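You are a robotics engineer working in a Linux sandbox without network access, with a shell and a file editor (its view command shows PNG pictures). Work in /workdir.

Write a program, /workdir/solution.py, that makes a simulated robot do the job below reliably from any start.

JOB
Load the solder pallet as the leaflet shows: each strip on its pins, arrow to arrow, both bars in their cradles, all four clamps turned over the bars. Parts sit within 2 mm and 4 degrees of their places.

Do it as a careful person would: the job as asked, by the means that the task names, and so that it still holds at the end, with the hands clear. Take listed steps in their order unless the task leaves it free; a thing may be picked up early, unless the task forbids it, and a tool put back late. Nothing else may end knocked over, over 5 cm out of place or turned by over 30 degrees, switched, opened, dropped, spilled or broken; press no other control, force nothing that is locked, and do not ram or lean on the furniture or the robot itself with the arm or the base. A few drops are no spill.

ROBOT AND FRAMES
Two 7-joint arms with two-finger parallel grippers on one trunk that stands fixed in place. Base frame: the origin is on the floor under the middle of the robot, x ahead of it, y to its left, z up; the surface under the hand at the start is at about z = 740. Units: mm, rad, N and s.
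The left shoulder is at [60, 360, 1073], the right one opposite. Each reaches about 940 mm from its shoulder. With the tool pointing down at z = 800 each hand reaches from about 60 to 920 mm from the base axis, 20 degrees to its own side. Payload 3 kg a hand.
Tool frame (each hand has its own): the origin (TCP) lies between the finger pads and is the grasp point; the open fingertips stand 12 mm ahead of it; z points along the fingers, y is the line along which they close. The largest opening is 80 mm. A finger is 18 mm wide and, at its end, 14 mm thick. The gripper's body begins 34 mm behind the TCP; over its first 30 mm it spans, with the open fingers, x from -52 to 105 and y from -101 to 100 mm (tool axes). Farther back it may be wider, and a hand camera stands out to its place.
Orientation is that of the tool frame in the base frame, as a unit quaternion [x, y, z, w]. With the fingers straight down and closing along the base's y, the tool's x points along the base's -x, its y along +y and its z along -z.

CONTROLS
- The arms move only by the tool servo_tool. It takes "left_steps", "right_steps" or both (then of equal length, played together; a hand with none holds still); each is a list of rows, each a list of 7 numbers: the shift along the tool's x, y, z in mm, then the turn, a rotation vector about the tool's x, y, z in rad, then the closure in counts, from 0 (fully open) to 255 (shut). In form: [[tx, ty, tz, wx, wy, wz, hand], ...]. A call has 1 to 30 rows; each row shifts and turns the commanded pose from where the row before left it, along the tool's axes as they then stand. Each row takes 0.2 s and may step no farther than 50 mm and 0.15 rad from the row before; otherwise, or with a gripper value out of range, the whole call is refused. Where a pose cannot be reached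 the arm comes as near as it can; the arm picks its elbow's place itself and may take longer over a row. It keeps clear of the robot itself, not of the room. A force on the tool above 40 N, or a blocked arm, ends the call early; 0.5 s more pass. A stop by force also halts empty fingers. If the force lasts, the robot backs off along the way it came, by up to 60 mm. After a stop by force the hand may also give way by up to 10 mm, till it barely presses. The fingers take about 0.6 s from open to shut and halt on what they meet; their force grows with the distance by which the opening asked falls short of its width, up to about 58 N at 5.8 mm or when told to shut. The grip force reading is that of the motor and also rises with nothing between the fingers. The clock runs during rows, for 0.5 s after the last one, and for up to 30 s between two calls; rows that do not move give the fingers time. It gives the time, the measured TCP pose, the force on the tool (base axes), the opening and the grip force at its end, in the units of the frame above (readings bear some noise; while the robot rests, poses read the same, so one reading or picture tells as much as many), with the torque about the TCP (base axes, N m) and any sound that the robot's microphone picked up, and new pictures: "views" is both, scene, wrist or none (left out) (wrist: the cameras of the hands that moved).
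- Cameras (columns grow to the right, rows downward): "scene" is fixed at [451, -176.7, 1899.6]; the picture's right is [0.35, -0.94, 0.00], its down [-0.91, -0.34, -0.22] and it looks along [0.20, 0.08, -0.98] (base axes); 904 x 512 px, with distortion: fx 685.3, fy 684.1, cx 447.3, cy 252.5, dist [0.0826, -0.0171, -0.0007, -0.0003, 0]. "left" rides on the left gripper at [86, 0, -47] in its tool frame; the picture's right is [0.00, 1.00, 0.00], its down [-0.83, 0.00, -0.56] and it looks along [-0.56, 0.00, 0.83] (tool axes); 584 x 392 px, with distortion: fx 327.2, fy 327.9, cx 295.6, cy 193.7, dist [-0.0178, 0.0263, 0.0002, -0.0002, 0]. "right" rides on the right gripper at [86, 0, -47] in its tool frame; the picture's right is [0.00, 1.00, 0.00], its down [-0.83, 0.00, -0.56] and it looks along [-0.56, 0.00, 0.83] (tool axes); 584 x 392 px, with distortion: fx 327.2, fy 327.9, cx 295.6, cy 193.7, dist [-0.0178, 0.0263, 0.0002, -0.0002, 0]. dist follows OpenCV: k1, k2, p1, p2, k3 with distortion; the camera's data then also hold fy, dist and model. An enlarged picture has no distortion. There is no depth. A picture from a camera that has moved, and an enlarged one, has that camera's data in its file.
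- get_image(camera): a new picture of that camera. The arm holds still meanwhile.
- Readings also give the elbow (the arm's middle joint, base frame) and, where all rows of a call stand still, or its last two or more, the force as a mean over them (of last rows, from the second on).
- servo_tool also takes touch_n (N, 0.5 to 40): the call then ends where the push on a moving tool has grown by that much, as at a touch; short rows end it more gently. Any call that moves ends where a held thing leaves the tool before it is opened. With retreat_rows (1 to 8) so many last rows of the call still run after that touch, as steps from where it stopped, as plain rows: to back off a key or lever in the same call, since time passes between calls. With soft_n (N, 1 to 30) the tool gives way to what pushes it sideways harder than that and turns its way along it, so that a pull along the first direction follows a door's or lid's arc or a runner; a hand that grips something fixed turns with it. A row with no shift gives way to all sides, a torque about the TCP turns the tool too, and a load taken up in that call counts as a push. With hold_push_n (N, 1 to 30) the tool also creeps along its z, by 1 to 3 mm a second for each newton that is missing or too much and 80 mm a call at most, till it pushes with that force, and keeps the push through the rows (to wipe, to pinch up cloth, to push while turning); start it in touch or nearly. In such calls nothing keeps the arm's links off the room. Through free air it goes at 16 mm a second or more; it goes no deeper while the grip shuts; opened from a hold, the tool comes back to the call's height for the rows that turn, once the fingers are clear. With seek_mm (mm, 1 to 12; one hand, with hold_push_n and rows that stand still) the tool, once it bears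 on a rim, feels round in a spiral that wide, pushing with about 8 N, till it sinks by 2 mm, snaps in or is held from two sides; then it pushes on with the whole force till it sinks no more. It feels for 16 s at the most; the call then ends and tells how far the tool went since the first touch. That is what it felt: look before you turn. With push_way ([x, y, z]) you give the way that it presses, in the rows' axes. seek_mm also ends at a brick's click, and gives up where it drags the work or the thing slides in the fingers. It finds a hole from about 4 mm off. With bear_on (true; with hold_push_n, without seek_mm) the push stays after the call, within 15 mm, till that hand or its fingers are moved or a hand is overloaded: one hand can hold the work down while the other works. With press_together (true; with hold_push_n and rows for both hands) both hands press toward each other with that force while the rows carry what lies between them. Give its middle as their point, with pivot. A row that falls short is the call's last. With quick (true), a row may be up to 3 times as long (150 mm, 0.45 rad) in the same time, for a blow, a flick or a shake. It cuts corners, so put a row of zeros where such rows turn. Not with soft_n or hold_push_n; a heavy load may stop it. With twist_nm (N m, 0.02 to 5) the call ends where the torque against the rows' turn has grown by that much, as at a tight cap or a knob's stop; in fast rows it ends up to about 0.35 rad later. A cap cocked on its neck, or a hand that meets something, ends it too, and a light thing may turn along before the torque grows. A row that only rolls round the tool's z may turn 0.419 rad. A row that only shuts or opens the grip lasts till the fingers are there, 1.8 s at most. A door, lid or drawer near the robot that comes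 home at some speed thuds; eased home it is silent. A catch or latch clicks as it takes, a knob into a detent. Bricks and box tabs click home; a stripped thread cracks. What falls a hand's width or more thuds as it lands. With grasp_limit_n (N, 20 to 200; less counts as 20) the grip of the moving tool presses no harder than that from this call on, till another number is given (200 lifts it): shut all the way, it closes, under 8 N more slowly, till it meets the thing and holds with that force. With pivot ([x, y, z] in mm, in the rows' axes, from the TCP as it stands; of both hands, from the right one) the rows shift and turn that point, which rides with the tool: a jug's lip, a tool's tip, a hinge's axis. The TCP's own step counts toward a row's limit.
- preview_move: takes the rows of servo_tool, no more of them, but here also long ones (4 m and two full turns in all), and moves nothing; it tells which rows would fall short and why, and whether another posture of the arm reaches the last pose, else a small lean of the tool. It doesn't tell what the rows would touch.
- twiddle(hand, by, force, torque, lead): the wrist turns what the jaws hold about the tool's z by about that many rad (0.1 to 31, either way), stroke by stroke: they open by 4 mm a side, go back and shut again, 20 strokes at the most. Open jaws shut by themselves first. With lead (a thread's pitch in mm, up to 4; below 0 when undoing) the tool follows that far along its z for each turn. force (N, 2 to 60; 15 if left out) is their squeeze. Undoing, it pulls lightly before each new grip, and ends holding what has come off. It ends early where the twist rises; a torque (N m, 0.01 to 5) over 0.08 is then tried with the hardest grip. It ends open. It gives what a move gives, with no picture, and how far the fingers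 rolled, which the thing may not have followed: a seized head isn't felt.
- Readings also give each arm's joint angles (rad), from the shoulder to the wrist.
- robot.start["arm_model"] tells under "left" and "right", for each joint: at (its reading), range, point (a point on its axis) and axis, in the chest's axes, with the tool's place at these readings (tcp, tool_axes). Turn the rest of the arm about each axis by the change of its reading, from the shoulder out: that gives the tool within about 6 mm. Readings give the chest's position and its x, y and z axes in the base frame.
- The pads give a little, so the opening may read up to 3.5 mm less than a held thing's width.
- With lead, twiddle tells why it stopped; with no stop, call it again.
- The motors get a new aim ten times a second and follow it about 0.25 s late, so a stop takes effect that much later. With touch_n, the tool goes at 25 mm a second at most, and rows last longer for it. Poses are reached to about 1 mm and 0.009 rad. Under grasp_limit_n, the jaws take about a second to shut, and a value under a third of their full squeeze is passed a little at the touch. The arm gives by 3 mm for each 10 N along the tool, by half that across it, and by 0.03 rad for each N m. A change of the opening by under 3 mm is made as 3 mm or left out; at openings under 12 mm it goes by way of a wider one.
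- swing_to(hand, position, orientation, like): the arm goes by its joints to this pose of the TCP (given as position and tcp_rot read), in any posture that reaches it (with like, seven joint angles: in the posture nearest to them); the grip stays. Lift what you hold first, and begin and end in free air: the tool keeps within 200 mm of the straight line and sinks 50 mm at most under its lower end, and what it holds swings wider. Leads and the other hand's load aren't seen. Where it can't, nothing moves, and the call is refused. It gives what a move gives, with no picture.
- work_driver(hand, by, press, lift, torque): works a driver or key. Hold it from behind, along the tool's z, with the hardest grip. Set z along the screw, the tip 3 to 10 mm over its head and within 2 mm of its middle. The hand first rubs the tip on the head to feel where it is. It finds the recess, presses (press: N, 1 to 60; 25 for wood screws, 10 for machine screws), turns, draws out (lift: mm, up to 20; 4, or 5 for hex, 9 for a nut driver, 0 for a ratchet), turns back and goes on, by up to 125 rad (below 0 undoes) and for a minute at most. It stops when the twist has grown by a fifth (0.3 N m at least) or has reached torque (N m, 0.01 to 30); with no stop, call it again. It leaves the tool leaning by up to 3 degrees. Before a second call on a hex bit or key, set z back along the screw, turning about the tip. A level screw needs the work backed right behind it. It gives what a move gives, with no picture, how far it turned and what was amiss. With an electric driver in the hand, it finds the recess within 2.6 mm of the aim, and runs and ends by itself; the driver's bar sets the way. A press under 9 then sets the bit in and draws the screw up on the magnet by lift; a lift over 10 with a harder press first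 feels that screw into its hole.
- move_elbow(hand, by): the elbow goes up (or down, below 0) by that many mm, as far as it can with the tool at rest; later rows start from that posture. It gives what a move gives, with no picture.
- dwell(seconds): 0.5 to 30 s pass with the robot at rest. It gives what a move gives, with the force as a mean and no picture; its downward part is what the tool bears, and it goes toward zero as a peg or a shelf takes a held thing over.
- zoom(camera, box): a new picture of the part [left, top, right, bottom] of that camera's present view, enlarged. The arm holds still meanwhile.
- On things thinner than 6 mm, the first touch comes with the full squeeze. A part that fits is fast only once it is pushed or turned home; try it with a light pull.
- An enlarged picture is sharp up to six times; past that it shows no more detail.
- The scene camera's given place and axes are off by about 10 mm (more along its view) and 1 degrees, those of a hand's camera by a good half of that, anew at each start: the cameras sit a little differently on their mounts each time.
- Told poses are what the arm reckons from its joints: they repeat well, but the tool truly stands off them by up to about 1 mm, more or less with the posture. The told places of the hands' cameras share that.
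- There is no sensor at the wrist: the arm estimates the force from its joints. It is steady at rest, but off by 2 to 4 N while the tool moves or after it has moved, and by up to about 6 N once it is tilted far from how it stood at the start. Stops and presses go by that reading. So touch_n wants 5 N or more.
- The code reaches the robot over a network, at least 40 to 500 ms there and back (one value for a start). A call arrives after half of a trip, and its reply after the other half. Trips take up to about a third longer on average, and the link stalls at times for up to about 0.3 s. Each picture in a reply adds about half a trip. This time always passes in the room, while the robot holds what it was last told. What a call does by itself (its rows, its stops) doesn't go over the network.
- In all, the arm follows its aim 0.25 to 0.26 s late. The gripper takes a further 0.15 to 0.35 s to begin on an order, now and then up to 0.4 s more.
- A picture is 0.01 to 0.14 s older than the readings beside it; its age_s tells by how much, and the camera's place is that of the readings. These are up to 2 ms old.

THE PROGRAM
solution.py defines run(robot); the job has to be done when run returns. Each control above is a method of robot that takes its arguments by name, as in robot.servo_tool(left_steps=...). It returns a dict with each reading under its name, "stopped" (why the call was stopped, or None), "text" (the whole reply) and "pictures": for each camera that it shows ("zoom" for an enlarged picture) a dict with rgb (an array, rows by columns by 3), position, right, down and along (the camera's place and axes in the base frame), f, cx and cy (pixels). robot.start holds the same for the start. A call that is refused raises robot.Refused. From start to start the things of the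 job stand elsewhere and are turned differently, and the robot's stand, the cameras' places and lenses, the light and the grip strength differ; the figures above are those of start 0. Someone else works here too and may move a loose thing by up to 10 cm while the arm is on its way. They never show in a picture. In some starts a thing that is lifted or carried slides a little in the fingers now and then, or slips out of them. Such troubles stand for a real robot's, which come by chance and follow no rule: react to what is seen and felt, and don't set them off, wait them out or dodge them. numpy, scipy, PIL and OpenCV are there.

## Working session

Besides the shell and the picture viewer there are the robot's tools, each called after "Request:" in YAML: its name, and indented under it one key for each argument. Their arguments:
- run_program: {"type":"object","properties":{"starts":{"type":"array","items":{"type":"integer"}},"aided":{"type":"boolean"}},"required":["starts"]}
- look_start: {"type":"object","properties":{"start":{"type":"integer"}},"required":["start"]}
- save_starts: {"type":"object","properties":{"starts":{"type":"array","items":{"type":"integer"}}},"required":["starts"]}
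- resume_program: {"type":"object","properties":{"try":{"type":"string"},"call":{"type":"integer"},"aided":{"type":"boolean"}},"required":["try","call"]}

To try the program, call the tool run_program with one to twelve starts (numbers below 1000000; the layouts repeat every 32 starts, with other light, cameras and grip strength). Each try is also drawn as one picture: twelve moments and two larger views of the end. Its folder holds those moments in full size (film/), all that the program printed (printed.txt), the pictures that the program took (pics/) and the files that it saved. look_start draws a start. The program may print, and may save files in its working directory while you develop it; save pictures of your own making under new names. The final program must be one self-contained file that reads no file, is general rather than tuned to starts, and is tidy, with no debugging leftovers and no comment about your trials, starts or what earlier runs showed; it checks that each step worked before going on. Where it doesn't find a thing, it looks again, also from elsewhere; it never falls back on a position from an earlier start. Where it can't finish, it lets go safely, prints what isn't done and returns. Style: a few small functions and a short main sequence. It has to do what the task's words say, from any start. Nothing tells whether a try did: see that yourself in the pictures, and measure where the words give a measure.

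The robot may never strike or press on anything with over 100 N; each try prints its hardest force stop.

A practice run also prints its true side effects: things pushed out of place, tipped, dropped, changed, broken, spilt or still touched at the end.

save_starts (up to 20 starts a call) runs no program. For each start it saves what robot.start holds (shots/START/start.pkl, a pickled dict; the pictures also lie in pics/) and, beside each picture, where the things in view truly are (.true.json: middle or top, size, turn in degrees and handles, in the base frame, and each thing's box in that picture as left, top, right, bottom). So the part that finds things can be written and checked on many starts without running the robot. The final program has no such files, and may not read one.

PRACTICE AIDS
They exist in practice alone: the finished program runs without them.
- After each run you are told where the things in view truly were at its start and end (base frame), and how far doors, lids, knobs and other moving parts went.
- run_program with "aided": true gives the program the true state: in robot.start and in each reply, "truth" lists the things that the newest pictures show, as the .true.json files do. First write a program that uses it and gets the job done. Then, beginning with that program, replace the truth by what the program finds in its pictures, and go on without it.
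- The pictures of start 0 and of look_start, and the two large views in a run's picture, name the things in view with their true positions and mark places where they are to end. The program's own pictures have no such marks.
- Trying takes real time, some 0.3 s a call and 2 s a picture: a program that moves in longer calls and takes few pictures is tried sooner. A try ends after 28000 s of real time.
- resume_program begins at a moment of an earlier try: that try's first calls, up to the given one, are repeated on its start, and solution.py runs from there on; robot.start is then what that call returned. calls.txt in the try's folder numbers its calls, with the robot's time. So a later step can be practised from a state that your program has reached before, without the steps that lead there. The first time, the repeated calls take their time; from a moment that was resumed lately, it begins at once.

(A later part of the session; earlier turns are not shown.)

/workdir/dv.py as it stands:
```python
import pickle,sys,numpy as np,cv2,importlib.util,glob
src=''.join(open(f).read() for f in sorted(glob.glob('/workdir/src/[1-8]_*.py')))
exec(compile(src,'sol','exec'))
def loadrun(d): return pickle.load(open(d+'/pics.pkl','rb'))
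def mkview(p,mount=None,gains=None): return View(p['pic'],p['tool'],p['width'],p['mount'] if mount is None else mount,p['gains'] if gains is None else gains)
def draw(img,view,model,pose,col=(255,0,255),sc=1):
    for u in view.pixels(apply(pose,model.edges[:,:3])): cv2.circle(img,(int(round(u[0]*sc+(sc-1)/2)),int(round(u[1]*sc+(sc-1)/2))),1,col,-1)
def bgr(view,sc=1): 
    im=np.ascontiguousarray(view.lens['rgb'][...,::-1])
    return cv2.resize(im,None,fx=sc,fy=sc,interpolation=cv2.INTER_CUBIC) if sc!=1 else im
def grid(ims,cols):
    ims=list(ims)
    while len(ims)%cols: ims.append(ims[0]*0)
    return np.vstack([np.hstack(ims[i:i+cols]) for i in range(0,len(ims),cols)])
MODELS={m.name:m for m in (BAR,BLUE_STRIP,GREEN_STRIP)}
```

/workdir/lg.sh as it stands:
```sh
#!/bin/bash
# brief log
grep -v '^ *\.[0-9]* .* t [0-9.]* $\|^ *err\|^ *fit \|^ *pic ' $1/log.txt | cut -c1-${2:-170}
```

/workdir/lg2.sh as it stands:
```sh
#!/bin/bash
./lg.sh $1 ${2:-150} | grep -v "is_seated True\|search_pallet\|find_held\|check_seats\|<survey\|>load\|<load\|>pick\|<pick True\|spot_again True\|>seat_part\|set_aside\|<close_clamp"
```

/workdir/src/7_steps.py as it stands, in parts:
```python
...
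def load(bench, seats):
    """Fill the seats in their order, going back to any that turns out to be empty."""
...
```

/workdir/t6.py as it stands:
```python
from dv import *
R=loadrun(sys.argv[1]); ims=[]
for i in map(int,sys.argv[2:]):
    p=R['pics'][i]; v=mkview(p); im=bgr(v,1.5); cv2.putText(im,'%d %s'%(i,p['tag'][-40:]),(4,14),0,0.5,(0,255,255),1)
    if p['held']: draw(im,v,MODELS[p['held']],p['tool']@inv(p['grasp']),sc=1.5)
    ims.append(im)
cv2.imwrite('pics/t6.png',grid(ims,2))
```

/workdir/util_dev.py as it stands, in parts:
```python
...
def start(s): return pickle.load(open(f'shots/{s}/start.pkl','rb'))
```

```bash
cd /workdir && cat > t16.py <<'EOF'
import re,sys,numpy as np
for run in sys.argv[1:]:
    last={}; mx={'l':0,'r':0}
    for line in open(run+'/log.txt'):
        m=re.match(r' *\.(\d+) (\w) (\[.*?\]) w.* j \[(.*?)\]',line)
        if not m: continue
        j=np.array(eval(m[4])); h=m[2]; mx[h]=max(mx[h],abs(j[0]))
        if h in last and (abs(j[0])>1.6)!=(abs(last[h][1][0])>1.6): print(run,m[1],h,*last[h],'->',m[3],j)
        last[h]=(m[3],j)
    print(run,mx)
EOF
python3 t16.py runs/01[4-6]* | cut -c6-190; python3 -c "
import pickle;s=pickle.load(open('shots/0/start.pkl','rb'));m=s['arm_model']
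for h in ('left','right'):
  print(h); [print(' ',k,v) for k,v in m[h].items()]"
```

```text
014_start13 {'l': np.float64(1.3), 'r': np.float64(1.2)}
014_start30 {'l': np.float64(0.8), 'r': np.float64(0.7)}
015_start70 {'l': np.float64(0.7), 'r': np.float64(0.6)}
015_start84 {'l': np.float64(0.8), 'r': np.float64(1.0)}
016_start100 {'l': np.float64(0.9), 'r': np.float64(0.7)}
016_start102 {'l': np.float64(0.7), 'r': np.float64(0.6)}
016_start107 {'l': np.float64(0.7), 'r': np.float64(1.0)}
016_start113 {'l': np.float64(0.7), 'r': np.float64(0.7)}
016_start123 160 r [378.4 -427.3 1050.0 h-0.3 t0.1] [ 0.5 -0.8 -0.6  2.7 -0.5  1.2  0.2] -> [914.2 -371.8 830.6 h179.4 t21.8] [ 2.7 -1.4 -2.2  0.9 -1.1  0.9 -2.8]
016_start123 203 r [613.6 -300.4 1079.1 h6.1 t9.9] [ 2.  -0.7 -1.6  1.8 -0.6  1.5  0.5] -> [379.9 -429.4 1050.0 h-0.1 t0.1] [ 0.9 -1.2 -0.9  2.7 -0.8  1.5  0.5]
016_start123 209 r [379.9 -429.4 1050.0 h-0.1 t0.1] [ 0.9 -1.2 -0.9  2.7 -0.8  1.5  0.5] -> [800.9 -590.5 848.2 h92.6 t0.1] [ 2.3 -1.4 -1.9  1.  -1.3  1.4 -1.5]
016_start123 225 r [774.7 -205.1 826.5 h91.0 t0.5] [ 2.6 -1.4 -1.9  1.3 -1.3  1.3 -0.9] -> [379.0 -430.8 1048.5 h0.2 t0.1] [ 0.9 -1.3 -1.   2.7 -0.9  1.5  0.6]
016_start123 243 r [379.0 -430.8 1048.5 h0.2 t0.1] [ 0.9 -1.3 -1.   2.7 -0.9  1.5  0.6] -> [623.7 -197.1 1059.0 h16.0 t9.9] [ 2.3 -0.8 -1.7  1.7 -0.7  1.5  0.5]
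016_start123 308 r [770.5 -78.6 918.2 h174.5 t1.0] [ 2.9 -1.5 -1.6  1.1 -1.5  1.6 -2.2] -> [379.6 -430.7 1049.0 h0.1 t0.2] [ 1.  -1.4 -1.   2.7 -1.   1.7  0.6]
016_start123 {'l': np.float64(0.8), 'r': np.float64(2.9)}
016_start99 191 r [380.8 -430.8 1050.4 h-0.0 t0.2] [-1.  -0.9  0.7  2.7  0.6  1.2 -0.7] -> [679.1 -104.8 1059.3 h22.7 t9.9] [-2.  -0.8  2.   1.3  0.6  1.6 -0.3]
016_start99 213 r [663.2 -214.0 1079.4 h13.3 t10.3] [-2.  -0.8  1.8  1.5  0.7  1.6 -0.4] -> [379.6 -428.0 1050.0 h0.1 t0.2] [-1.1 -1.   0.8  2.7  0.7  1.3 -0.8]
016_start99 219 r [379.6 -428.0 1050.0 h0.1 t0.2] [-1.1 -1.   0.8  2.7  0.7  1.3 -0.8] -> [843.8 -440.8 849.4 h-66.6 t4.9] [-2.7 -1.3  2.1  1.   1.   1.3  0.8]
016_start99 277 r [663.0 -213.7 1079.6 h13.1 t9.8] [-1.9 -0.8  1.8  1.5  0.7  1.6 -0.4] -> [378.7 -427.4 1050.0 h-0.2 t0.2] [-1.1 -1.   0.8  2.7  0.7  1.3 -0.8]
016_start99 283 r [378.7 -427.4 1050.0 h-0.2 t0.2] [-1.1 -1.   0.8  2.7  0.7  1.3 -0.8] -> [754.7 -270.6 849.0 h-0.6 t4.8] [-2.2 -1.1  2.1  1.6  1.   1.  -0.4]
016_start99 332 r [659.5 -213.2 1078.9 h13.2 t10.0] [-1.9 -0.8  1.8  1.6  0.7  1.6 -0.4] -> [378.3 -427.0 1048.9 h-0.2 t0.4] [-1.1 -1.   0.8  2.7  0.7  1.3 -0.8]
016_start99 338 r [378.3 -427.0 1048.9 h-0.2 t0.4] [-1.1 -1.   0.8  2.7  0.7  1.3 -0.8] -> [754.1 -331.1 849.0 h-0.1 t4.9] [-2.3 -1.   2.1  1.6  1.   1.  -0.5]
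016_start99 396 r [658.9 -214.9 1079.0 h13.6 t9.8] [-1.9 -0.8  1.8  1.6  0.7  1.6 -0.4] -> [378.4 -429.0 1049.6 h0.1 t0.1] [-1.1 -1.   0.8  2.7  0.7  1.3 -0.8]
016_start99 402 r [378.4 -429.0 1049.6 h0.1 t0.1] [-1.1 -1.   0.8  2.7  0.7  1.3 -0.8] -> [762.9 -270.1 848.8 h-0.4 t5.0] [-2.3 -1.   2.2  1.6  1.   1.  -0.4]
016_start99 414 r [658.2 -214.7 1078.8 h13.4 t9.8] [-1.9 -0.7  1.9  1.6  0.6  1.6 -0.4] -> [378.3 -429.6 1049.2 h-0.1 t0.3] [-1.  -0.9  0.8  2.7  0.6  1.3 -0.7]
016_start99 420 r [378.3 -429.6 1049.2 h-0.1 t0.3] [-1.  -0.9  0.8  2.7  0.6  1.3 -0.7] -> [762.8 -270.3 848.5 h-0.3 t5.0] [-2.3 -1.   2.2  1.6  0.9  0.9 -0.3]
016_start99 432 r [659.0 -215.3 1078.7 h13.6 t9.8] [-2.  -0.6  2.   1.6  0.5  1.5 -0.3] -> [378.7 -429.7 1048.8 h0.1 t0.1] [-0.9 -0.9  0.7  2.7  0.5  1.2 -0.7]
016_start99 438 r [378.7 -429.7 1048.8 h0.1 t0.1] [-0.9 -0.9  0.7  2.7  0.5  1.2 -0.7] -> [762.6 -270.8 848.1 h-0.2 t4.8] [-2.4 -0.9  2.4  1.6  0.8  0.9 -0.3]
016_start99 456 r [379.0 -430.3 1048.6 h-0.1 t0.3] [-2.5  1.   2.3  2.7 -0.7  1.3  0.4] -> [762.8 -270.1 847.6 h-0.2 t5.0] [-0.5  0.9  0.8  1.6 -0.8  0.9  0.6]
016_start99 468 r [659.3 -214.7 1078.6 h13.6 t10.2] [-0.6  0.6  1.1  1.6 -0.5  1.5  0.3] -> [379.1 -430.3 1049.5 h0.2 t0.3] [-2.4  1.   2.3  2.7 -0.7  1.4  0.4]
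016_start99 474 r [379.1 -430.3 1049.5 h0.2 t0.3] [-2.4  1.   2.3  2.7 -0.7  1.4  0.4] -> [753.1 -270.5 848.0 h0.1 t4.9] [-0.6  1.   0.9  1.6 -0.9  0.9  0.6]
016_start99 529 r [660.3 -213.0 1078.5 h13.6 t10.1] [-0.7  0.6  1.2  1.6 -0.5  1.5  0.3] -> [379.0 -427.1 1049.0 h-0.2 t0.2] [-2.4  1.1  2.3  2.7 -0.8  1.4  0.5]
016_start99 535 r [379.0 -427.1 1049.0 h-0.2 t0.2] [-2.4  1.1  2.3  2.7 -0.8  1.4  0.5] -> [754.3 -330.1 848.2 h-0.4 t5.0] [-0.7  1.   0.9  1.6 -1.   0.9  0.6]
016_start99 553 r [661.1 -214.8 1079.3 h13.5 t10.2] [-0.7  0.7  1.3  1.6 -0.6  1.6  0.4] -> [415.8 -402.0 1052.0 h2.1 t1.1] [-2.2  1.   2.2  2.6 -0.8  1.4  0.5]
016_start99 560 r [415.5 -402.9 1052.4 h1.9 t1.0] [-2.2  0.9  2.2  2.6 -0.7  1.3  0.5] -> [755.0 -331.9 849.5 h-0.9 t5.0] [-0.7  1.   0.9  1.6 -0.9  0.9  0.6]
016_start99 609 r [660.2 -215.3 1079.2 h13.5 t10.0] [-0.7  0.7  1.2  1.6 -0.6  1.5  0.4] -> [410.9 -406.8 1053.1 h1.7 t0.7] [-2.2  1.   2.2  2.6 -0.8  1.4  0.5]
016_start99 616 r [401.7 -412.3 1052.1 h1.4 t0.4] [-2.3  1.   2.3  2.7 -0.7  1.3  0.5] -> [761.6 -270.9 849.1 h-0.2 t5.0] [-0.6  1.   0.9  1.6 -0.9  0.9  0.6]
016_start99 640 r [822.8 -116.7 826.5 h89.3 t5.1] [-0.1  1.4  1.   0.8 -1.   1.3 -1. ] -> [378.8 -427.9 1050.6 h-0.3 t0.0] [-2.4  1.   2.3  2.7 -0.7  1.4  0.4]
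016_start99 644 r [378.8 -427.9 1050.6 h-0.3 t0.0] [-2.4  1.   2.3  2.7 -0.7  1.4  0.4] -> [676.7 -104.9 1059.4 h21.9 t10.1] [-0.3  0.7  1.   1.3 -0.6  1.6  0.3]
016_start99 655 l [376.4 429.6 1050.8 h0.0 t0.1] [-0.9 -0.9  0.6  2.7  0.5  1.2 -0.7] -> [667.4 91.1 1080.1 h-23.6 t9.9] [-2.  -0.7  2.1  1.3  0.6  1.6 -0.3]
016_start99 661 l [806.6 404.2 849.2 h-98.9 t0.1] [-2.7 -1.1  2.3  1.2  0.8  1.1 -2.1] -> [376.8 429.8 1051.6 h0.2 t0.4] [-1.2 -1.1  0.9  2.7  0.8  1.4 -0.9]
016_start99 662 r [379.6 -427.4 1051.2 h-0.1 t0.4] [-0.9 -0.8  0.6  2.7  0.5  1.2 -0.6] -> [676.8 -105.5 1059.6 h22.3 t10.2] [-2.1 -0.7  2.1  1.3  0.6  1.6 -0.3]
016_start99 672 r [660.4 -213.6 1079.0 h13.4 t10.2] [-2.  -0.6  2.   1.6  0.5  1.5 -0.3] -> [380.0 -427.5 1050.5 h0.0 t0.3] [-0.9 -0.9  0.7  2.7  0.5  1.2 -0.7]
016_start99 673 l [376.8 429.8 1051.6 h0.2 t0.4] [-1.2 -1.1  0.9  2.7  0.8  1.4 -0.9] -> [667.3 90.9 1080.9 h-23.9 t9.9] [-1.9 -1.   1.8  1.3  0.9  1.8 -0.4]
016_start99 679 l [806.5 403.5 850.3 h-98.9 t0.2] [-2.6 -1.2  2.2  1.2  0.9  1.2 -2.2] -> [377.0 430.2 1052.7 h-0.1 t0.2] [-1.3 -1.2  0.9  2.7  0.8  1.5 -1. ]
016_start99 680 r [380.0 -427.5 1050.5 h0.0 t0.3] [-0.9 -0.9  0.7  2.7  0.5  1.2 -0.7] -> [676.3 -104.8 1059.5 h22.3 t10.1] [-2.1 -0.7  2.1  1.3  0.6  1.6 -0.3]
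016_start99 690 r [660.8 -213.3 1080.1 h13.3 t10.0] [-2.  -0.6  1.9  1.6  0.5  1.5 -0.3] -> [379.6 -427.4 1051.4 h0.0 t0.2] [-1.  -0.9  0.7  2.7  0.5  1.2 -0.7]
016_start99 691 l [377.0 430.2 1052.7 h-0.1 t0.2] [-1.3 -1.2  0.9  2.7  0.8  1.5 -1. ] -> [666.4 91.6 1082.2 h-23.6 t9.7] [-1.9 -1.   1.7  1.3  0.9  1.8 -0.5]
016_start99 697 l [806.5 403.9 851.4 h-98.9 t0.2] [-2.6 -1.2  2.1  1.2  1.   1.2 -2.2] -> [376.8 430.3 1053.1 h0.0 t0.3] [-1.4 -1.3  0.9  2.7  0.9  1.6 -1. ]
016_start99 698 r [379.6 -427.4 1051.4 h0.0 t0.2] [-1.  -0.9  0.7  2.7  0.5  1.2 -0.7] -> [675.3 -104.8 1059.8 h22.2 t9.9] [-2.  -0.8  2.1  1.3  0.6  1.6 -0.3]
016_start99 708 r [660.5 -212.8 1079.9 h13.5 t10.2] [-2.  -0.7  1.9  1.6  0.6  1.5 -0.3] -> [379.6 -427.4 1051.3 h0.1 t0.3] [-1.  -0.9  0.7  2.7  0.6  1.2 -0.7]
016_start99 709 l [376.8 430.3 1053.1 h0.0 t0.3] [-1.4 -1.3  0.9  2.7  0.9  1.6 -1. ] -> [666.2 91.3 1083.2 h-23.8 t9.9] [-1.9 -1.1  1.6  1.3  1.   1.8 -0.5]
016_start99 715 l [806.7 403.7 852.3 h-99.2 t0.2] [-2.5 -1.3  2.   1.2  1.1  1.3 -2.2] -> [377.2 430.2 1054.7 h0.0 t0.3] [-1.4 -1.3  1.   2.7  0.9  1.6 -1. ]
016_start99 716 r [379.6 -427.4 1051.3 h0.1 t0.3] [-1.  -0.9  0.7  2.7  0.6  1.2 -0.7] -> [676.1 -104.7 1060.2 h22.4 t10.3] [-2.  -0.8  2.1  1.3  0.6  1.6 -0.3]
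016_start99 726 r [660.0 -213.1 1080.2 h13.3 t10.2] [-2.  -0.7  1.9  1.6  0.6  1.6 -0.4] -> [379.6 -427.5 1051.4 h-0.1 t0.4] [-1.  -0.9  0.7  2.7  0.6  1.3 -0.7]
016_start99 727 l [377.2 430.2 1054.7 h0.0 t0.3] [-1.4 -1.3  1.   2.7  0.9  1.6 -1. ] -> [666.6 91.4 1083.9 h-23.7 t9.9] [-1.9 -1.1  1.5  1.3  1.1  1.9 -0.5]
016_start99 733 l [806.6 403.9 853.6 h-98.8 t0.0] [-2.5 -1.3  1.9  1.2  1.2  1.3 -2.2] -> [376.9 429.9 1055.3 h0.0 t0.3] [-1.5 -1.4  1.   2.7  0.9  1.7 -1.1]
016_start99 734 r [379.6 -427.5 1051.4 h-0.1 t0.4] [-1.  -0.9  0.7  2.7  0.6  1.3 -0.7] -> [675.3 -104.3 1060.6 h22.5 t10.0] [-2.  -0.8  2.   1.3  0.7  1.6 -0.3]
016_start99 744 r [660.2 -212.6 1080.2 h13.4 t10.4] [-2.  -0.7  1.9  1.5  0.6  1.6 -0.4] -> [380.0 -427.6 1051.7 h0.2 t0.3] [-1.  -0.9  0.8  2.7  0.6  1.3 -0.8]
016_start99 745 l [376.9 429.9 1055.3 h0.0 t0.3] [-1.5 -1.4  1.   2.7  0.9  1.7 -1.1] -> [667.1 91.5 1085.5 h-23.9 t9.9] [-1.9 -1.2  1.5  1.2  1.1  1.9 -0.5]
016_start99 751 l [810.2 404.5 849.3 h-99.0 t0.1] [-2.5 -1.4  1.9  1.2  1.3  1.4 -2.2] -> [380.3 430.1 1050.7 h0.0 t0.4] [-1.5 -1.4  1.   2.7  1.   1.7 -1.1]
016_start99 752 r [380.0 -427.6 1051.7 h0.2 t0.3] [-1.  -0.9  0.8  2.7  0.6  1.3 -0.8] -> [674.9 -104.1 1060.8 h22.4 t10.4] [-2.  -0.8  2.   1.3  0.7  1.6 -0.4]
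016_start99 762 r [660.1 -212.5 1081.1 h13.5 t10.1] [-1.9 -0.7  1.8  1.5  0.7  1.6 -0.4] -> [379.7 -427.4 1052.0 h0.1 t0.4] [-1.1 -1.   0.8  2.7  0.6  1.3 -0.8]
016_start99 763 l [380.3 430.1 1050.7 h0.0 t0.4] [-1.5 -1.4  1.   2.7  1.   1.7 -1.1] -> [670.4 91.2 1079.1 h-23.6 t10.0] [-1.9 -1.2  1.4  1.2  1.2  1.9 -0.5]
016_start99 769 l [810.0 404.8 850.7 h-99.0 t0.2] [-2.5 -1.4  1.8  1.2  1.3  1.4 -2.2] -> [380.2 430.0 1051.9 h-0.0 t0.4] [-1.5 -1.4  1.   2.7  1.   1.7 -1.1]
016_start99 770 r [379.7 -427.4 1052.0 h0.1 t0.4] [-1.1 -1.   0.8  2.7  0.6  1.3 -0.8] -> [675.0 -104.4 1061.5 h22.4 t10.0] [-2.  -0.8  2.   1.3  0.7  1.6 -0.4]
016_start99 780 r [659.8 -212.7 1081.1 h13.7 t10.1] [-1.9 -0.8  1.8  1.5  0.7  1.6 -0.4] -> [380.4 -427.6 1052.6 h0.1 t0.4] [-1.1 -1.   0.8  2.7  0.7  1.3 -0.8]
016_start99 781 l [380.2 430.0 1051.9 h-0.0 t0.4] [-1.5 -1.4  1.   2.7  1.   1.7 -1.1] -> [670.0 90.8 1080.4 h-23.8 t10.0] [-1.9 -1.2  1.4  1.2  1.2  2.  -0.5]
016_start99 787 l [810.7 404.3 850.5 h-98.8 t0.3] [-2.5 -1.4  1.8  1.2  1.4  1.4 -2.2] -> [380.4 430.6 1053.1 h-0.2 t0.1] [-1.5 -1.4  1.   2.6  1.   1.7 -1.1]
016_start99 788 r [380.4 -427.6 1052.6 h0.1 t0.4] [-1.1 -1.   0.8  2.7  0.7  1.3 -0.8] -> [675.8 -104.1 1061.2 h22.3 t10.2] [-2.  -0.9  1.9  1.3  0.7  1.7 -0.4]
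016_start99 798 r [660.3 -212.0 1081.4 h13.8 t10.2] [-1.9 -0.8  1.8  1.5  0.7  1.6 -0.4] -> [379.7 -427.7 1052.6 h0.2 t0.2] [-1.1 -1.   0.8  2.7  0.7  1.3 -0.8]
016_start99 799 l [380.4 430.6 1053.1 h-0.2 t0.1] [-1.5 -1.4  1.   2.6  1.   1.7 -1.1] -> [670.1 91.4 1081.5 h-24.0 t9.8] [-1.9 -1.2  1.4  1.2  1.2  1.9 -0.5]
016_start99 805 l [810.3 405.0 851.9 h-99.1 t0.3] [-2.5 -1.4  1.8  1.2  1.3  1.4 -2.2] -> [380.7 430.5 1054.3 h-0.1 t0.3] [-1.5 -1.4  1.   2.6  1.   1.7 -1.1]
016_start99 806 r [379.7 -427.7 1052.6 h0.2 t0.2] [-1.1 -1.   0.8  2.7  0.7  1.3 -0.8] -> [675.2 -103.8 1061.5 h22.5 t10.2] [-2.  -0.9  1.9  1.3  0.8  1.7 -0.4]
016_start99 816 r [659.8 -212.1 1081.0 h13.7 t10.0] [-1.9 -0.8  1.7  1.5  0.7  1.6 -0.5] -> [380.2 -427.9 1052.7 h0.2 t0.3] [-1.2 -1.   0.8  2.7  0.7  1.4 -0.8]
016_start99 817 l [380.7 430.5 1054.3 h-0.1 t0.3] [-1.5 -1.4  1.   2.6  1.   1.7 -1.1] -> [670.0 91.7 1083.0 h-23.8 t10.0] [-1.9 -1.2  1.4  1.2  1.2  2.  -0.5]
016_start99 823 l [810.8 404.5 853.6 h-99.0 t0.2] [-2.5 -1.4  1.8  1.2  1.3  1.4 -2.2] -> [380.6 430.9 1055.1 h0.0 t0.1] [-1.5 -1.4  1.   2.6  1.   1.7 -1.1]
016_start99 824 r [380.2 -427.9 1052.7 h0.2 t0.3] [-1.2 -1.   0.8  2.7  0.7  1.4 -0.8] -> [674.6 -103.9 1061.5 h22.5 t10.0] [-2.  -0.9  1.8  1.3  0.8  1.7 -0.4]
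016_start99 834 r [659.4 -211.8 1081.7 h13.7 t10.0] [-1.9 -0.9  1.7  1.5  0.8  1.7 -0.5] -> [379.5 -427.8 1053.4 h0.2 t0.3] [-1.2 -1.1  0.9  2.7  0.8  1.4 -0.9]
016_start99 835 l [380.6 430.9 1055.1 h0.0 t0.1] [-1.5 -1.4  1.   2.6  1.   1.7 -1.1] -> [669.6 91.5 1083.7 h-23.9 t9.9] [-1.9 -1.2  1.4  1.2  1.2  1.9 -0.5]
016_start99 841 l [810.1 404.3 854.1 h-99.0 t0.5] [-2.5 -1.4  1.8  1.2  1.3  1.4 -2.2] -> [380.5 431.1 1056.3 h-0.1 t0.3] [-1.5 -1.4  1.   2.6  1.   1.7 -1.1]
016_start99 842 r [379.5 -427.8 1053.4 h0.2 t0.3] [-1.2 -1.1  0.9  2.7  0.8  1.4 -0.9] -> [674.3 -103.7 1062.1 h22.6 t10.0] [-2.  -0.9  1.8  1.3  0.8  1.7 -0.4]
016_start99 852 r [659.6 -211.5 1081.8 h13.6 t10.2] [-1.9 -0.9  1.7  1.5  0.8  1.7 -0.5] -> [379.7 -426.9 1053.1 h0.2 t0.3] [-1.2 -1.1  0.9  2.7  0.7  1.4 -0.9]
016_start99 853 l [380.5 431.1 1056.3 h-0.1 t0.3] [-1.5 -1.4  1.   2.6  1.   1.7 -1.1] -> [669.3 91.9 1084.6 h-23.8 t9.9] [-1.9 -1.2  1.4  1.2  1.2  2.  -0.5]
016_start99 859 l [809.8 404.7 855.5 h-99.2 t0.1] [-2.5 -1.4  1.8  1.2  1.4  1.4 -2.3] -> [381.2 428.8 1050.2 h0.2 t0.1] [-1.5 -1.4  1.   2.7  1.   1.7 -1.1]
016_start99 860 r [379.7 -426.9 1053.1 h0.2 t0.3] [-1.2 -1.1  0.9  2.7  0.7  1.4 -0.9] -> [674.2 -103.1 1062.7 h22.8 t10.2] [-2.  -0.9  1.8  1.3  0.8  1.7 -0.4]
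016_start99 870 r [658.5 -211.3 1082.7 h14.0 t10.0] [-1.9 -0.9  1.7  1.5  0.8  1.7 -0.5] -> [380.0 -427.0 1054.0 h0.3 t0.5] [-1.2 -1.1  0.8  2.7  0.7  1.4 -0.9]
016_start99 871 l [381.2 428.8 1050.2 h0.2 t0.1] [-1.5 -1.4  1.   2.7  1.   1.7 -1.1] -> [670.9 90.7 1078.7 h-23.6 t10.1] [-1.9 -1.2  1.5  1.2  1.2  1.9 -0.5]
016_start99 877 l [810.1 403.2 848.5 h-98.5 t0.3] [-2.5 -1.4  1.8  1.2  1.3  1.4 -2.2] -> [380.6 428.2 1051.0 h0.3 t0.0] [-1.5 -1.4  1.   2.7  1.   1.7 -1.1]
016_start99 878 r [380.0 -427.0 1054.0 h0.3 t0.5] [-1.2 -1.1  0.8  2.7  0.7  1.4 -0.9] -> [673.7 -102.8 1062.8 h22.8 t10.0] [-2.  -0.9  1.8  1.3  0.8  1.7 -0.4]
016_start99 888 r [658.4 -211.4 1082.7 h14.0 t10.0] [-1.9 -0.9  1.7  1.5  0.8  1.7 -0.5] -> [379.7 -427.8 1053.8 h0.5 t0.4] [-1.2 -1.1  0.9  2.7  0.8  1.4 -0.9]
016_start99 889 l [380.6 428.2 1051.0 h0.3 t0.0] [-1.5 -1.4  1.   2.7  1.   1.7 -1.1] -> [672.4 90.9 1079.4 h-23.6 t9.9] [-2.  -1.3  1.4  1.2  1.2  2.  -0.5]
016_start99 894 l [667.6 290.8 1080.6 h-6.0 t9.9] [-2.  -1.3  1.3  1.5  1.2  1.9 -0.6] -> [381.0 428.4 1051.4 h0.1 t0.2] [-1.5 -1.4  1.   2.6  1.   1.7 -1.1]
016_start99 {'l': np.float64(2.7), 'r': np.float64(2.8)}
left
  at [0.11816, -0.16877, 0.07505, 2.31605, 0.01518, 0.99397, 0.18396]
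  range [[-2.86234, 2.86234], [-1.72788, 1.72788], [-2.86234, 2.86234], [0.10472, 3.03687], [-2.86234, 2.86234], [-0.57596, 3.12414], [-3.64774, 2.07694]]
  point [[60.0, 360.0, 0.0], [60.0, 360.0, 0.0], [7.3, 366.3, 311.5], [87.1, 350.6, 325.3], [447.5, 282.2, 185.0], [447.5, 282.2, 185.0], [534.0, 266.1, 78.0]]
  axis [[0.0, 0.0, -1.0], [0.1179, 0.993, 0.0], [0.1668, -0.0198, -0.9858], [0.191, 0.9815, 0.0126], [-0.824, 0.1533, 0.5454], [0.1829, 0.9831, -0.0001], [0.0001, 0.0001, 1.0]]
  slides [False, False, False, False, False, False, False]
  tcp [534.0, 266.1, -22.0]
  tool_axes [[-1.0, 0.0, 0.0001], [0.0, 1.0, -0.0001], [-0.0001, -0.0001, -1.0]]
right
  at [0.21188, 0.16808, 0.10873, 1.98845, -0.02147, 0.98629, 0.33144]
  range [[-2.86234, 2.86234], [-1.72788, 1.72788], [-2.86234, 2.86234], [0.10472, 3.03687], [-2.86234, 2.86234], [-0.57596, 3.12414], [-3.64774, 2.07694]]
  point [[60.0, -360.0, 0.0], [60.0, -360.0, 0.0], [111.7, -348.9, 311.5], [188.8, -323.1, 297.8], [535.3, -206.0, 154.7], [535.3, -206.0, 154.7], [618.5, -177.3, 47.7]]
  axis [[0.0, 0.0, 1.0], [-0.2103, 0.9776, 0.0], [0.1635, 0.0352, 0.9859], [-0.3136, 0.9494, 0.0181], [0.7886, 0.271, -0.5519], [-0.3249, 0.9458, 0.0002], [-0.0002, 0.0001, -1.0]]
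  slides [False, False, False, False, False, False, False]
  tcp [618.5, -177.3, -52.3]
  tool_axes [[-1.0, 0.0005, 0.0002], [0.0005, 1.0, 0.0001], [-0.0002, 0.0001, -1.0]]
```

```bash
cd /workdir && grep -n -B3 "spot_again False" runs/016_start99/log.txt | grep pic | awk '{printf "%s ",$NF}'; echo; ./lg2.sh runs/016_start99 | grep "plan Carry([a-z]* bar" | uniq -c | cut -c1-120 | tail -14;  python3 t6.py runs/016_start99 68 72 74 $(grep -n -B3 "spot_again False" runs/016_start99/log.txt | grep pic | awk '{print $NF}' | sed -n '1p;$p') 59
```

```text
116 124 132 140 198 None) 206 None) 214 None) 222 None) 230 None) 238 None) 246 None) 254 None) 262 None) 270 None) 278 None) 286 None) 294 None) 302 
      1   <plan Carry(left bar[804.2 368.2 740.1 h81.0 t0.0] [36.0 -0.0 18.0 h180.0 t0.0] c0.0 None) 0.0s
      1   <plan Carry(left bar[804.2 367.8 740.1 h81.0 t0.0] [36.0 -0.0 18.0 h180.0 t0.0] c0.0 None) 0.0s
      1   <plan Carry(left bar[804.1 368.3 740.1 h81.0 t0.0] [36.0 -0.0 18.0 h180.0 t0.0] c0.0 None) 0.0s
      1   <plan Carry(left bar[804.0 368.0 740.1 h81.0 t0.0] [36.0 -0.0 18.0 h180.0 t0.0] c0.0 None) 0.0s
      1   <plan Carry(left bar[804.0 367.8 740.1 h81.1 t0.0] [36.0 -0.0 18.0 h180.0 t0.0] c0.0 None) 0.0s
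      1   <plan Carry(left bar[804.5 367.9 740.1 h81.0 t0.0] [36.0 -0.0 18.0 h180.0 t0.0] c0.0 None) 0.0s
      1   <plan Carry(left bar[804.1 368.2 740.1 h81.1 t0.0] [36.0 -0.0 18.0 h180.0 t0.0] c0.0 None) 0.0s
      1   <plan Carry(left bar[804.1 367.9 740.1 h81.0 t0.0] [36.0 -0.0 18.0 h180.0 t0.0] c0.0 None) 0.0s
      1   <plan Carry(left bar[804.0 368.0 740.1 h81.0 t0.0] [36.0 -0.0 18.0 h180.0 t0.0] c0.0 None) 0.0s
      1   <plan Carry(left bar[804.1 367.8 740.1 h81.0 t0.0] [36.0 -0.0 18.0 h180.0 t0.0] c0.0 None) 0.0s
      1   <plan Carry(left bar[803.9 367.8 740.1 h80.9 t0.0] [36.0 -0.0 18.0 h180.0 t0.0] c0.0 None) 0.0s
      1   <plan Carry(left bar[804.0 368.1 740.1 h81.0 t0.0] [36.0 -0.0 18.0 h180.0 t0.0] c0.0 None) 0.0s
      1   <plan Carry(left bar[804.0 367.8 740.1 h81.1 t0.0] [36.0 -0.0 18.0 h180.0 t0.0] c0.0 None) 0.0s
      1   <plan Carry(left bar[804.0 367.9 740.1 h81.0 t0.0] [36.0 -0.0 18.0 h180.0 t0.0] c0.0 None) 0.0s
```

View /workdir/pics/t6.png

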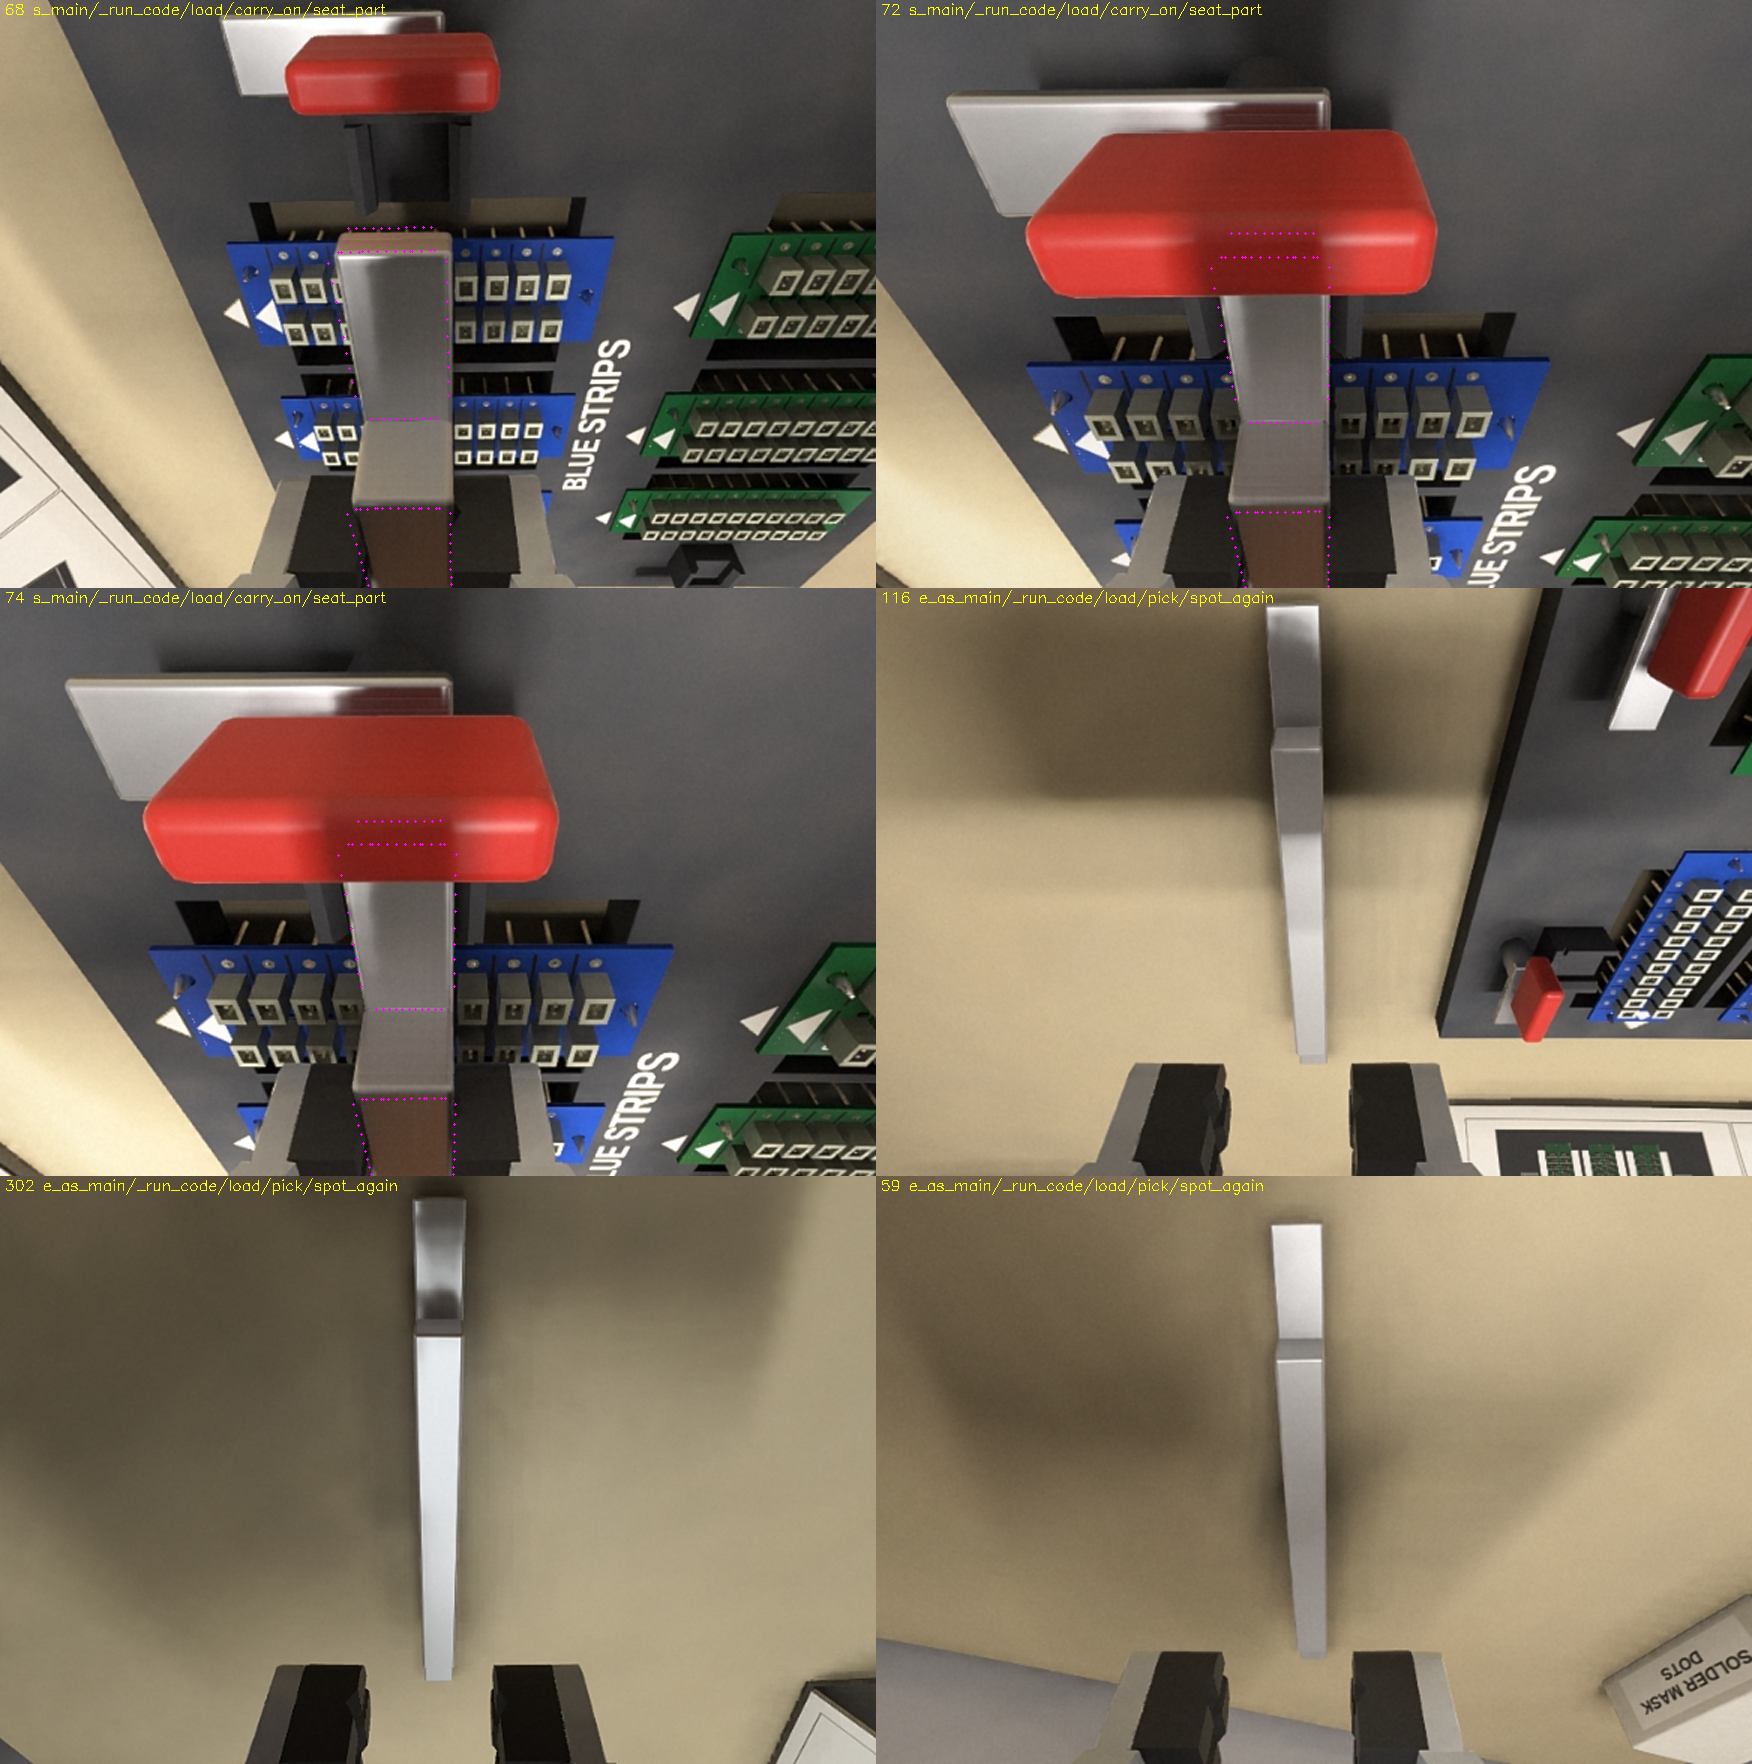

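```bash
cd /workdir && ls && wc -l src/* && cat src/1_geometry.py src/2_models.py
```

```text
ba_dev.py
base_dev.py
build.sh
cal0.pkl
dv.py
ed.py
lg.sh
lg2.sh
meas2_dev.py
meas_dev.py
mont.py
pics
runs
shots
showp.py
solution.py
src
start0
t1.py
t10.py
t11.py
t12.py
t13.py
t14.py
t15.py
t16.py
t2.py
t3.py
t4.py
t5.py
t6.py
t7.py
t8.py
t9.py
t_plan.py
test_det.py
util_dev.py
   59 src/1_geometry.py
  116 src/2_models.py
  289 src/3_vision.py
  115 src/4_arm.py
  257 src/5_bench.py
  116 src/6_plans.py
  234 src/7_steps.py
   32 src/8_main.py
   78 src/9_dev.py
 1296 total
"""Load the solder pallet: blue strips, green strips, the two bars, then the four clamps.

Poses are 4 x 4 matrices in the base frame (mm). A thing's own frame has its origin under its
middle, level with its foot, and x along its length, towards its arrow where it has one.
"""
from dataclasses import dataclass, field, replace
from functools import cache
from itertools import chain, islice, product

import cv2
import numpy as np
from numpy.linalg import inv, norm
from scipy.optimize import least_squares
from scipy.spatial.transform import Rotation

TABLE = 740.0
DEG = np.pi / 180


# ---------------------------------------------------------------- frames

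def frame(x=0, y=0, z=0, rx=0, ry=0, rz=0):
    pose = np.eye(4)
    pose[:3, :3] = Rotation.from_rotvec([rx, ry, rz]).as_matrix()
    pose[:3, 3] = x, y, z
    return pose


def unframe(pose):
    return np.r_[pose[:3, 3], Rotation.from_matrix(pose[:3, :3]).as_rotvec()]


def apply(pose, points):
    return np.asarray(points, float) @ pose[:3, :3].T + pose[:3, 3]


def heading(pose):
    return np.arctan2(pose[1, 0], pose[0, 0])


def wrap(angle):
    return (angle + np.pi) % (2 * np.pi) - np.pi


def apart(one, other):
    return norm((one - other)[:2, 3])


def raised(pose, height):
    return frame(z=height) @ pose


def level_pose(pose, z):
    return frame(pose[0, 3], pose[1, 3], z, rz=heading(pose))


DOWN = frame(ry=np.pi)
HALF_TURN = frame(rz=np.pi)


# ---------------------------------------------------------------- the things of the job

DARK, WHITE, YELLOW, BLUE, GREEN, METAL = range(6)


@dataclass(eq=False)
class Model:
    """Edge rows: point, normal away from the shade, depth of the wall below, shade, fine or not."""
    name: str
    shade: int
    edges: np.ndarray
    boxes: list
    cutouts: list = field(default_factory=list)

    @property
    def width(self):
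        """Across the upper block, where the fingers grip."""
        return 2 * self.boxes[-1][1, 1]


@dataclass(eq=False)
class Part:
    model: Model
    pose: np.ndarray

    def covers(self, pose):
        return (abs(apply(inv(self.pose), pose[:3, 3])[:2]) < self.model.boxes[0][1, :2] + 8).all()


def box(x, y, half_x, half_y, low, high):
    return np.array([[x - half_x, y - half_y, low], [x + half_x, y + half_y, high]], float)


def corners(block):
    return np.array(list(product(*block.T)))


def underside(block, pitch):
    xs, ys = (np.linspace(low, high, int((high - low) / pitch) + 2) for low, high in block.T[:2])
    return np.array(list(product(xs, ys, block[:1, 2])))


def footprint(model, margin):
    return underside(box(0, 0, *(model.boxes[0][1, :2] + margin), 0, 0), 10)


def polygon(points, z, shade, step, wall=0, fine=False, hollow=False):
    points, rows = np.array(points, float), []
    for start, end in zip(points, np.roll(points, -1, 0)):
        length = norm(end - start)
        normal = np.array([end[1] - start[1], start[0] - end[0]]) / length * (-1 if hollow else 1)
        count = max(1, round(length / step))
        rows += [[*(start + (end - start) * (i + 0.5) / count), z, *normal, wall, shade, fine]
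                 for i in range(count)]
    return rows


def rim(block, shade, step, **kind):
    (x0, y0, _), (x1, y1, z) = block
    return polygon([(x0, y0), (x1, y0), (x1, y1), (x0, y1)], z, shade, step, **kind)


def ring(x, y, z, radius):
    return [[x + radius * np.cos(a), y + radius * np.sin(a), z, np.cos(a), np.sin(a), 0, YELLOW, True]
            for a in np.arange(12) * 30 * DEG]


ROWS, COLUMNS = (60, -60), (58, 0, -58)
PLATE, CRADLE_FLOOR = 12.0, 19.0
HOLES = np.array([[-42, 0, 9.2], [42, -9, 9.2]])
BOARD, SOCKETS = box(0, 0, 46, 17, 9.2, 10.5), box(0, 0, 35.5, 10.8, 10.5, 16)
BAR_FOOT, BAR_RIB = box(0, 0, 106, 6.8, 0, 4.9), box(0, 0, 75, 6.8, 4.9, 18.9)
WING = box(0, 0, 13.5, 3.2, 28, 45.5)
CLAMPS = [(x, side) for side in (-1, 1) for x in ROWS]
CLAMP_Y = 119


def pallet_model():
    plate = box(0, 0, 121.8, 137.7, 0, PLATE)
    edges, windows = rim(plate, DARK, 12, wall=PLATE), []
    for x, y in product(ROWS, COLUMNS):
        windows.append(box(x, y, 38.1, 27.1, 0, PLATE))
        edges += rim(windows[-1], DARK, 18, wall=PLATE, hollow=True)
        edges += polygon([(x + 47.7, y + 0.7), (x + 53.5, y + 6), (x + 47.7, y + 11.3)],
                         PLATE, WHITE, 3, fine=True)
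        for dx, dy, _ in HOLES:
            edges += ring(x + dx, y + dy, PLATE, 3.5)
    wings = [box(x, side * CLAMP_Y, 14, 14, PLATE, WING[1, 2]) for x, side in CLAMPS]
    tongues = [box(x + 10, side * CLAMP_Y, 17, 6, PLATE, WING[0, 2]) for x, side in CLAMPS]
    cradles = [box(x, side * 99, 12, 11, PLATE, 24) for x, side in CLAMPS]
    return Model("pallet", DARK, np.array(edges), [plate] + wings + tongues + cradles, windows)


def strip_model(name, shade):
    edges = rim(BOARD, shade, 3, wall=1.3)
    for x, y in product((np.arange(10) - 4.5) * 7.3, (7.2, -7.2)):
        edges += rim(box(x, y, 1.6, 2.25, 12, 16), WHITE, 3.5, fine=True, hollow=True)
    return Model(name, shade, np.array(edges), [BOARD, SOCKETS])


def bar_model():
    edges = rim(BAR_RIB, WHITE, 3) + [e for e in rim(BAR_FOOT, WHITE, 3) if abs(e[0]) > 78]
    edges += [[end * block[1, 0], y, z, end, 0, 0, METAL, True]
              for block in (BAR_FOOT, BAR_RIB) for z in block[:, 2] for end in (1, -1) for y in range(-5, 6)]
    return Model("bar", WHITE, np.array(edges), [BAR_FOOT, BAR_RIB])


PALLET, BAR = pallet_model(), bar_model()
BLUE_STRIP, GREEN_STRIP = strip_model("blue strip", BLUE), strip_model("green strip", GREEN)

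# Where each part belongs, in the pallet's frame and in the leaflet's order.
STRIP_SEATS = [Part(model, frame(x, y, PLATE - BOARD[0, 2]))
               for model, x in zip((BLUE_STRIP, GREEN_STRIP), ROWS) for y in COLUMNS]
SEATS = STRIP_SEATS + [Part(BAR, frame(x, 0, CRADLE_FLOOR, rz=90 * DEG)) for x in ROWS]
```

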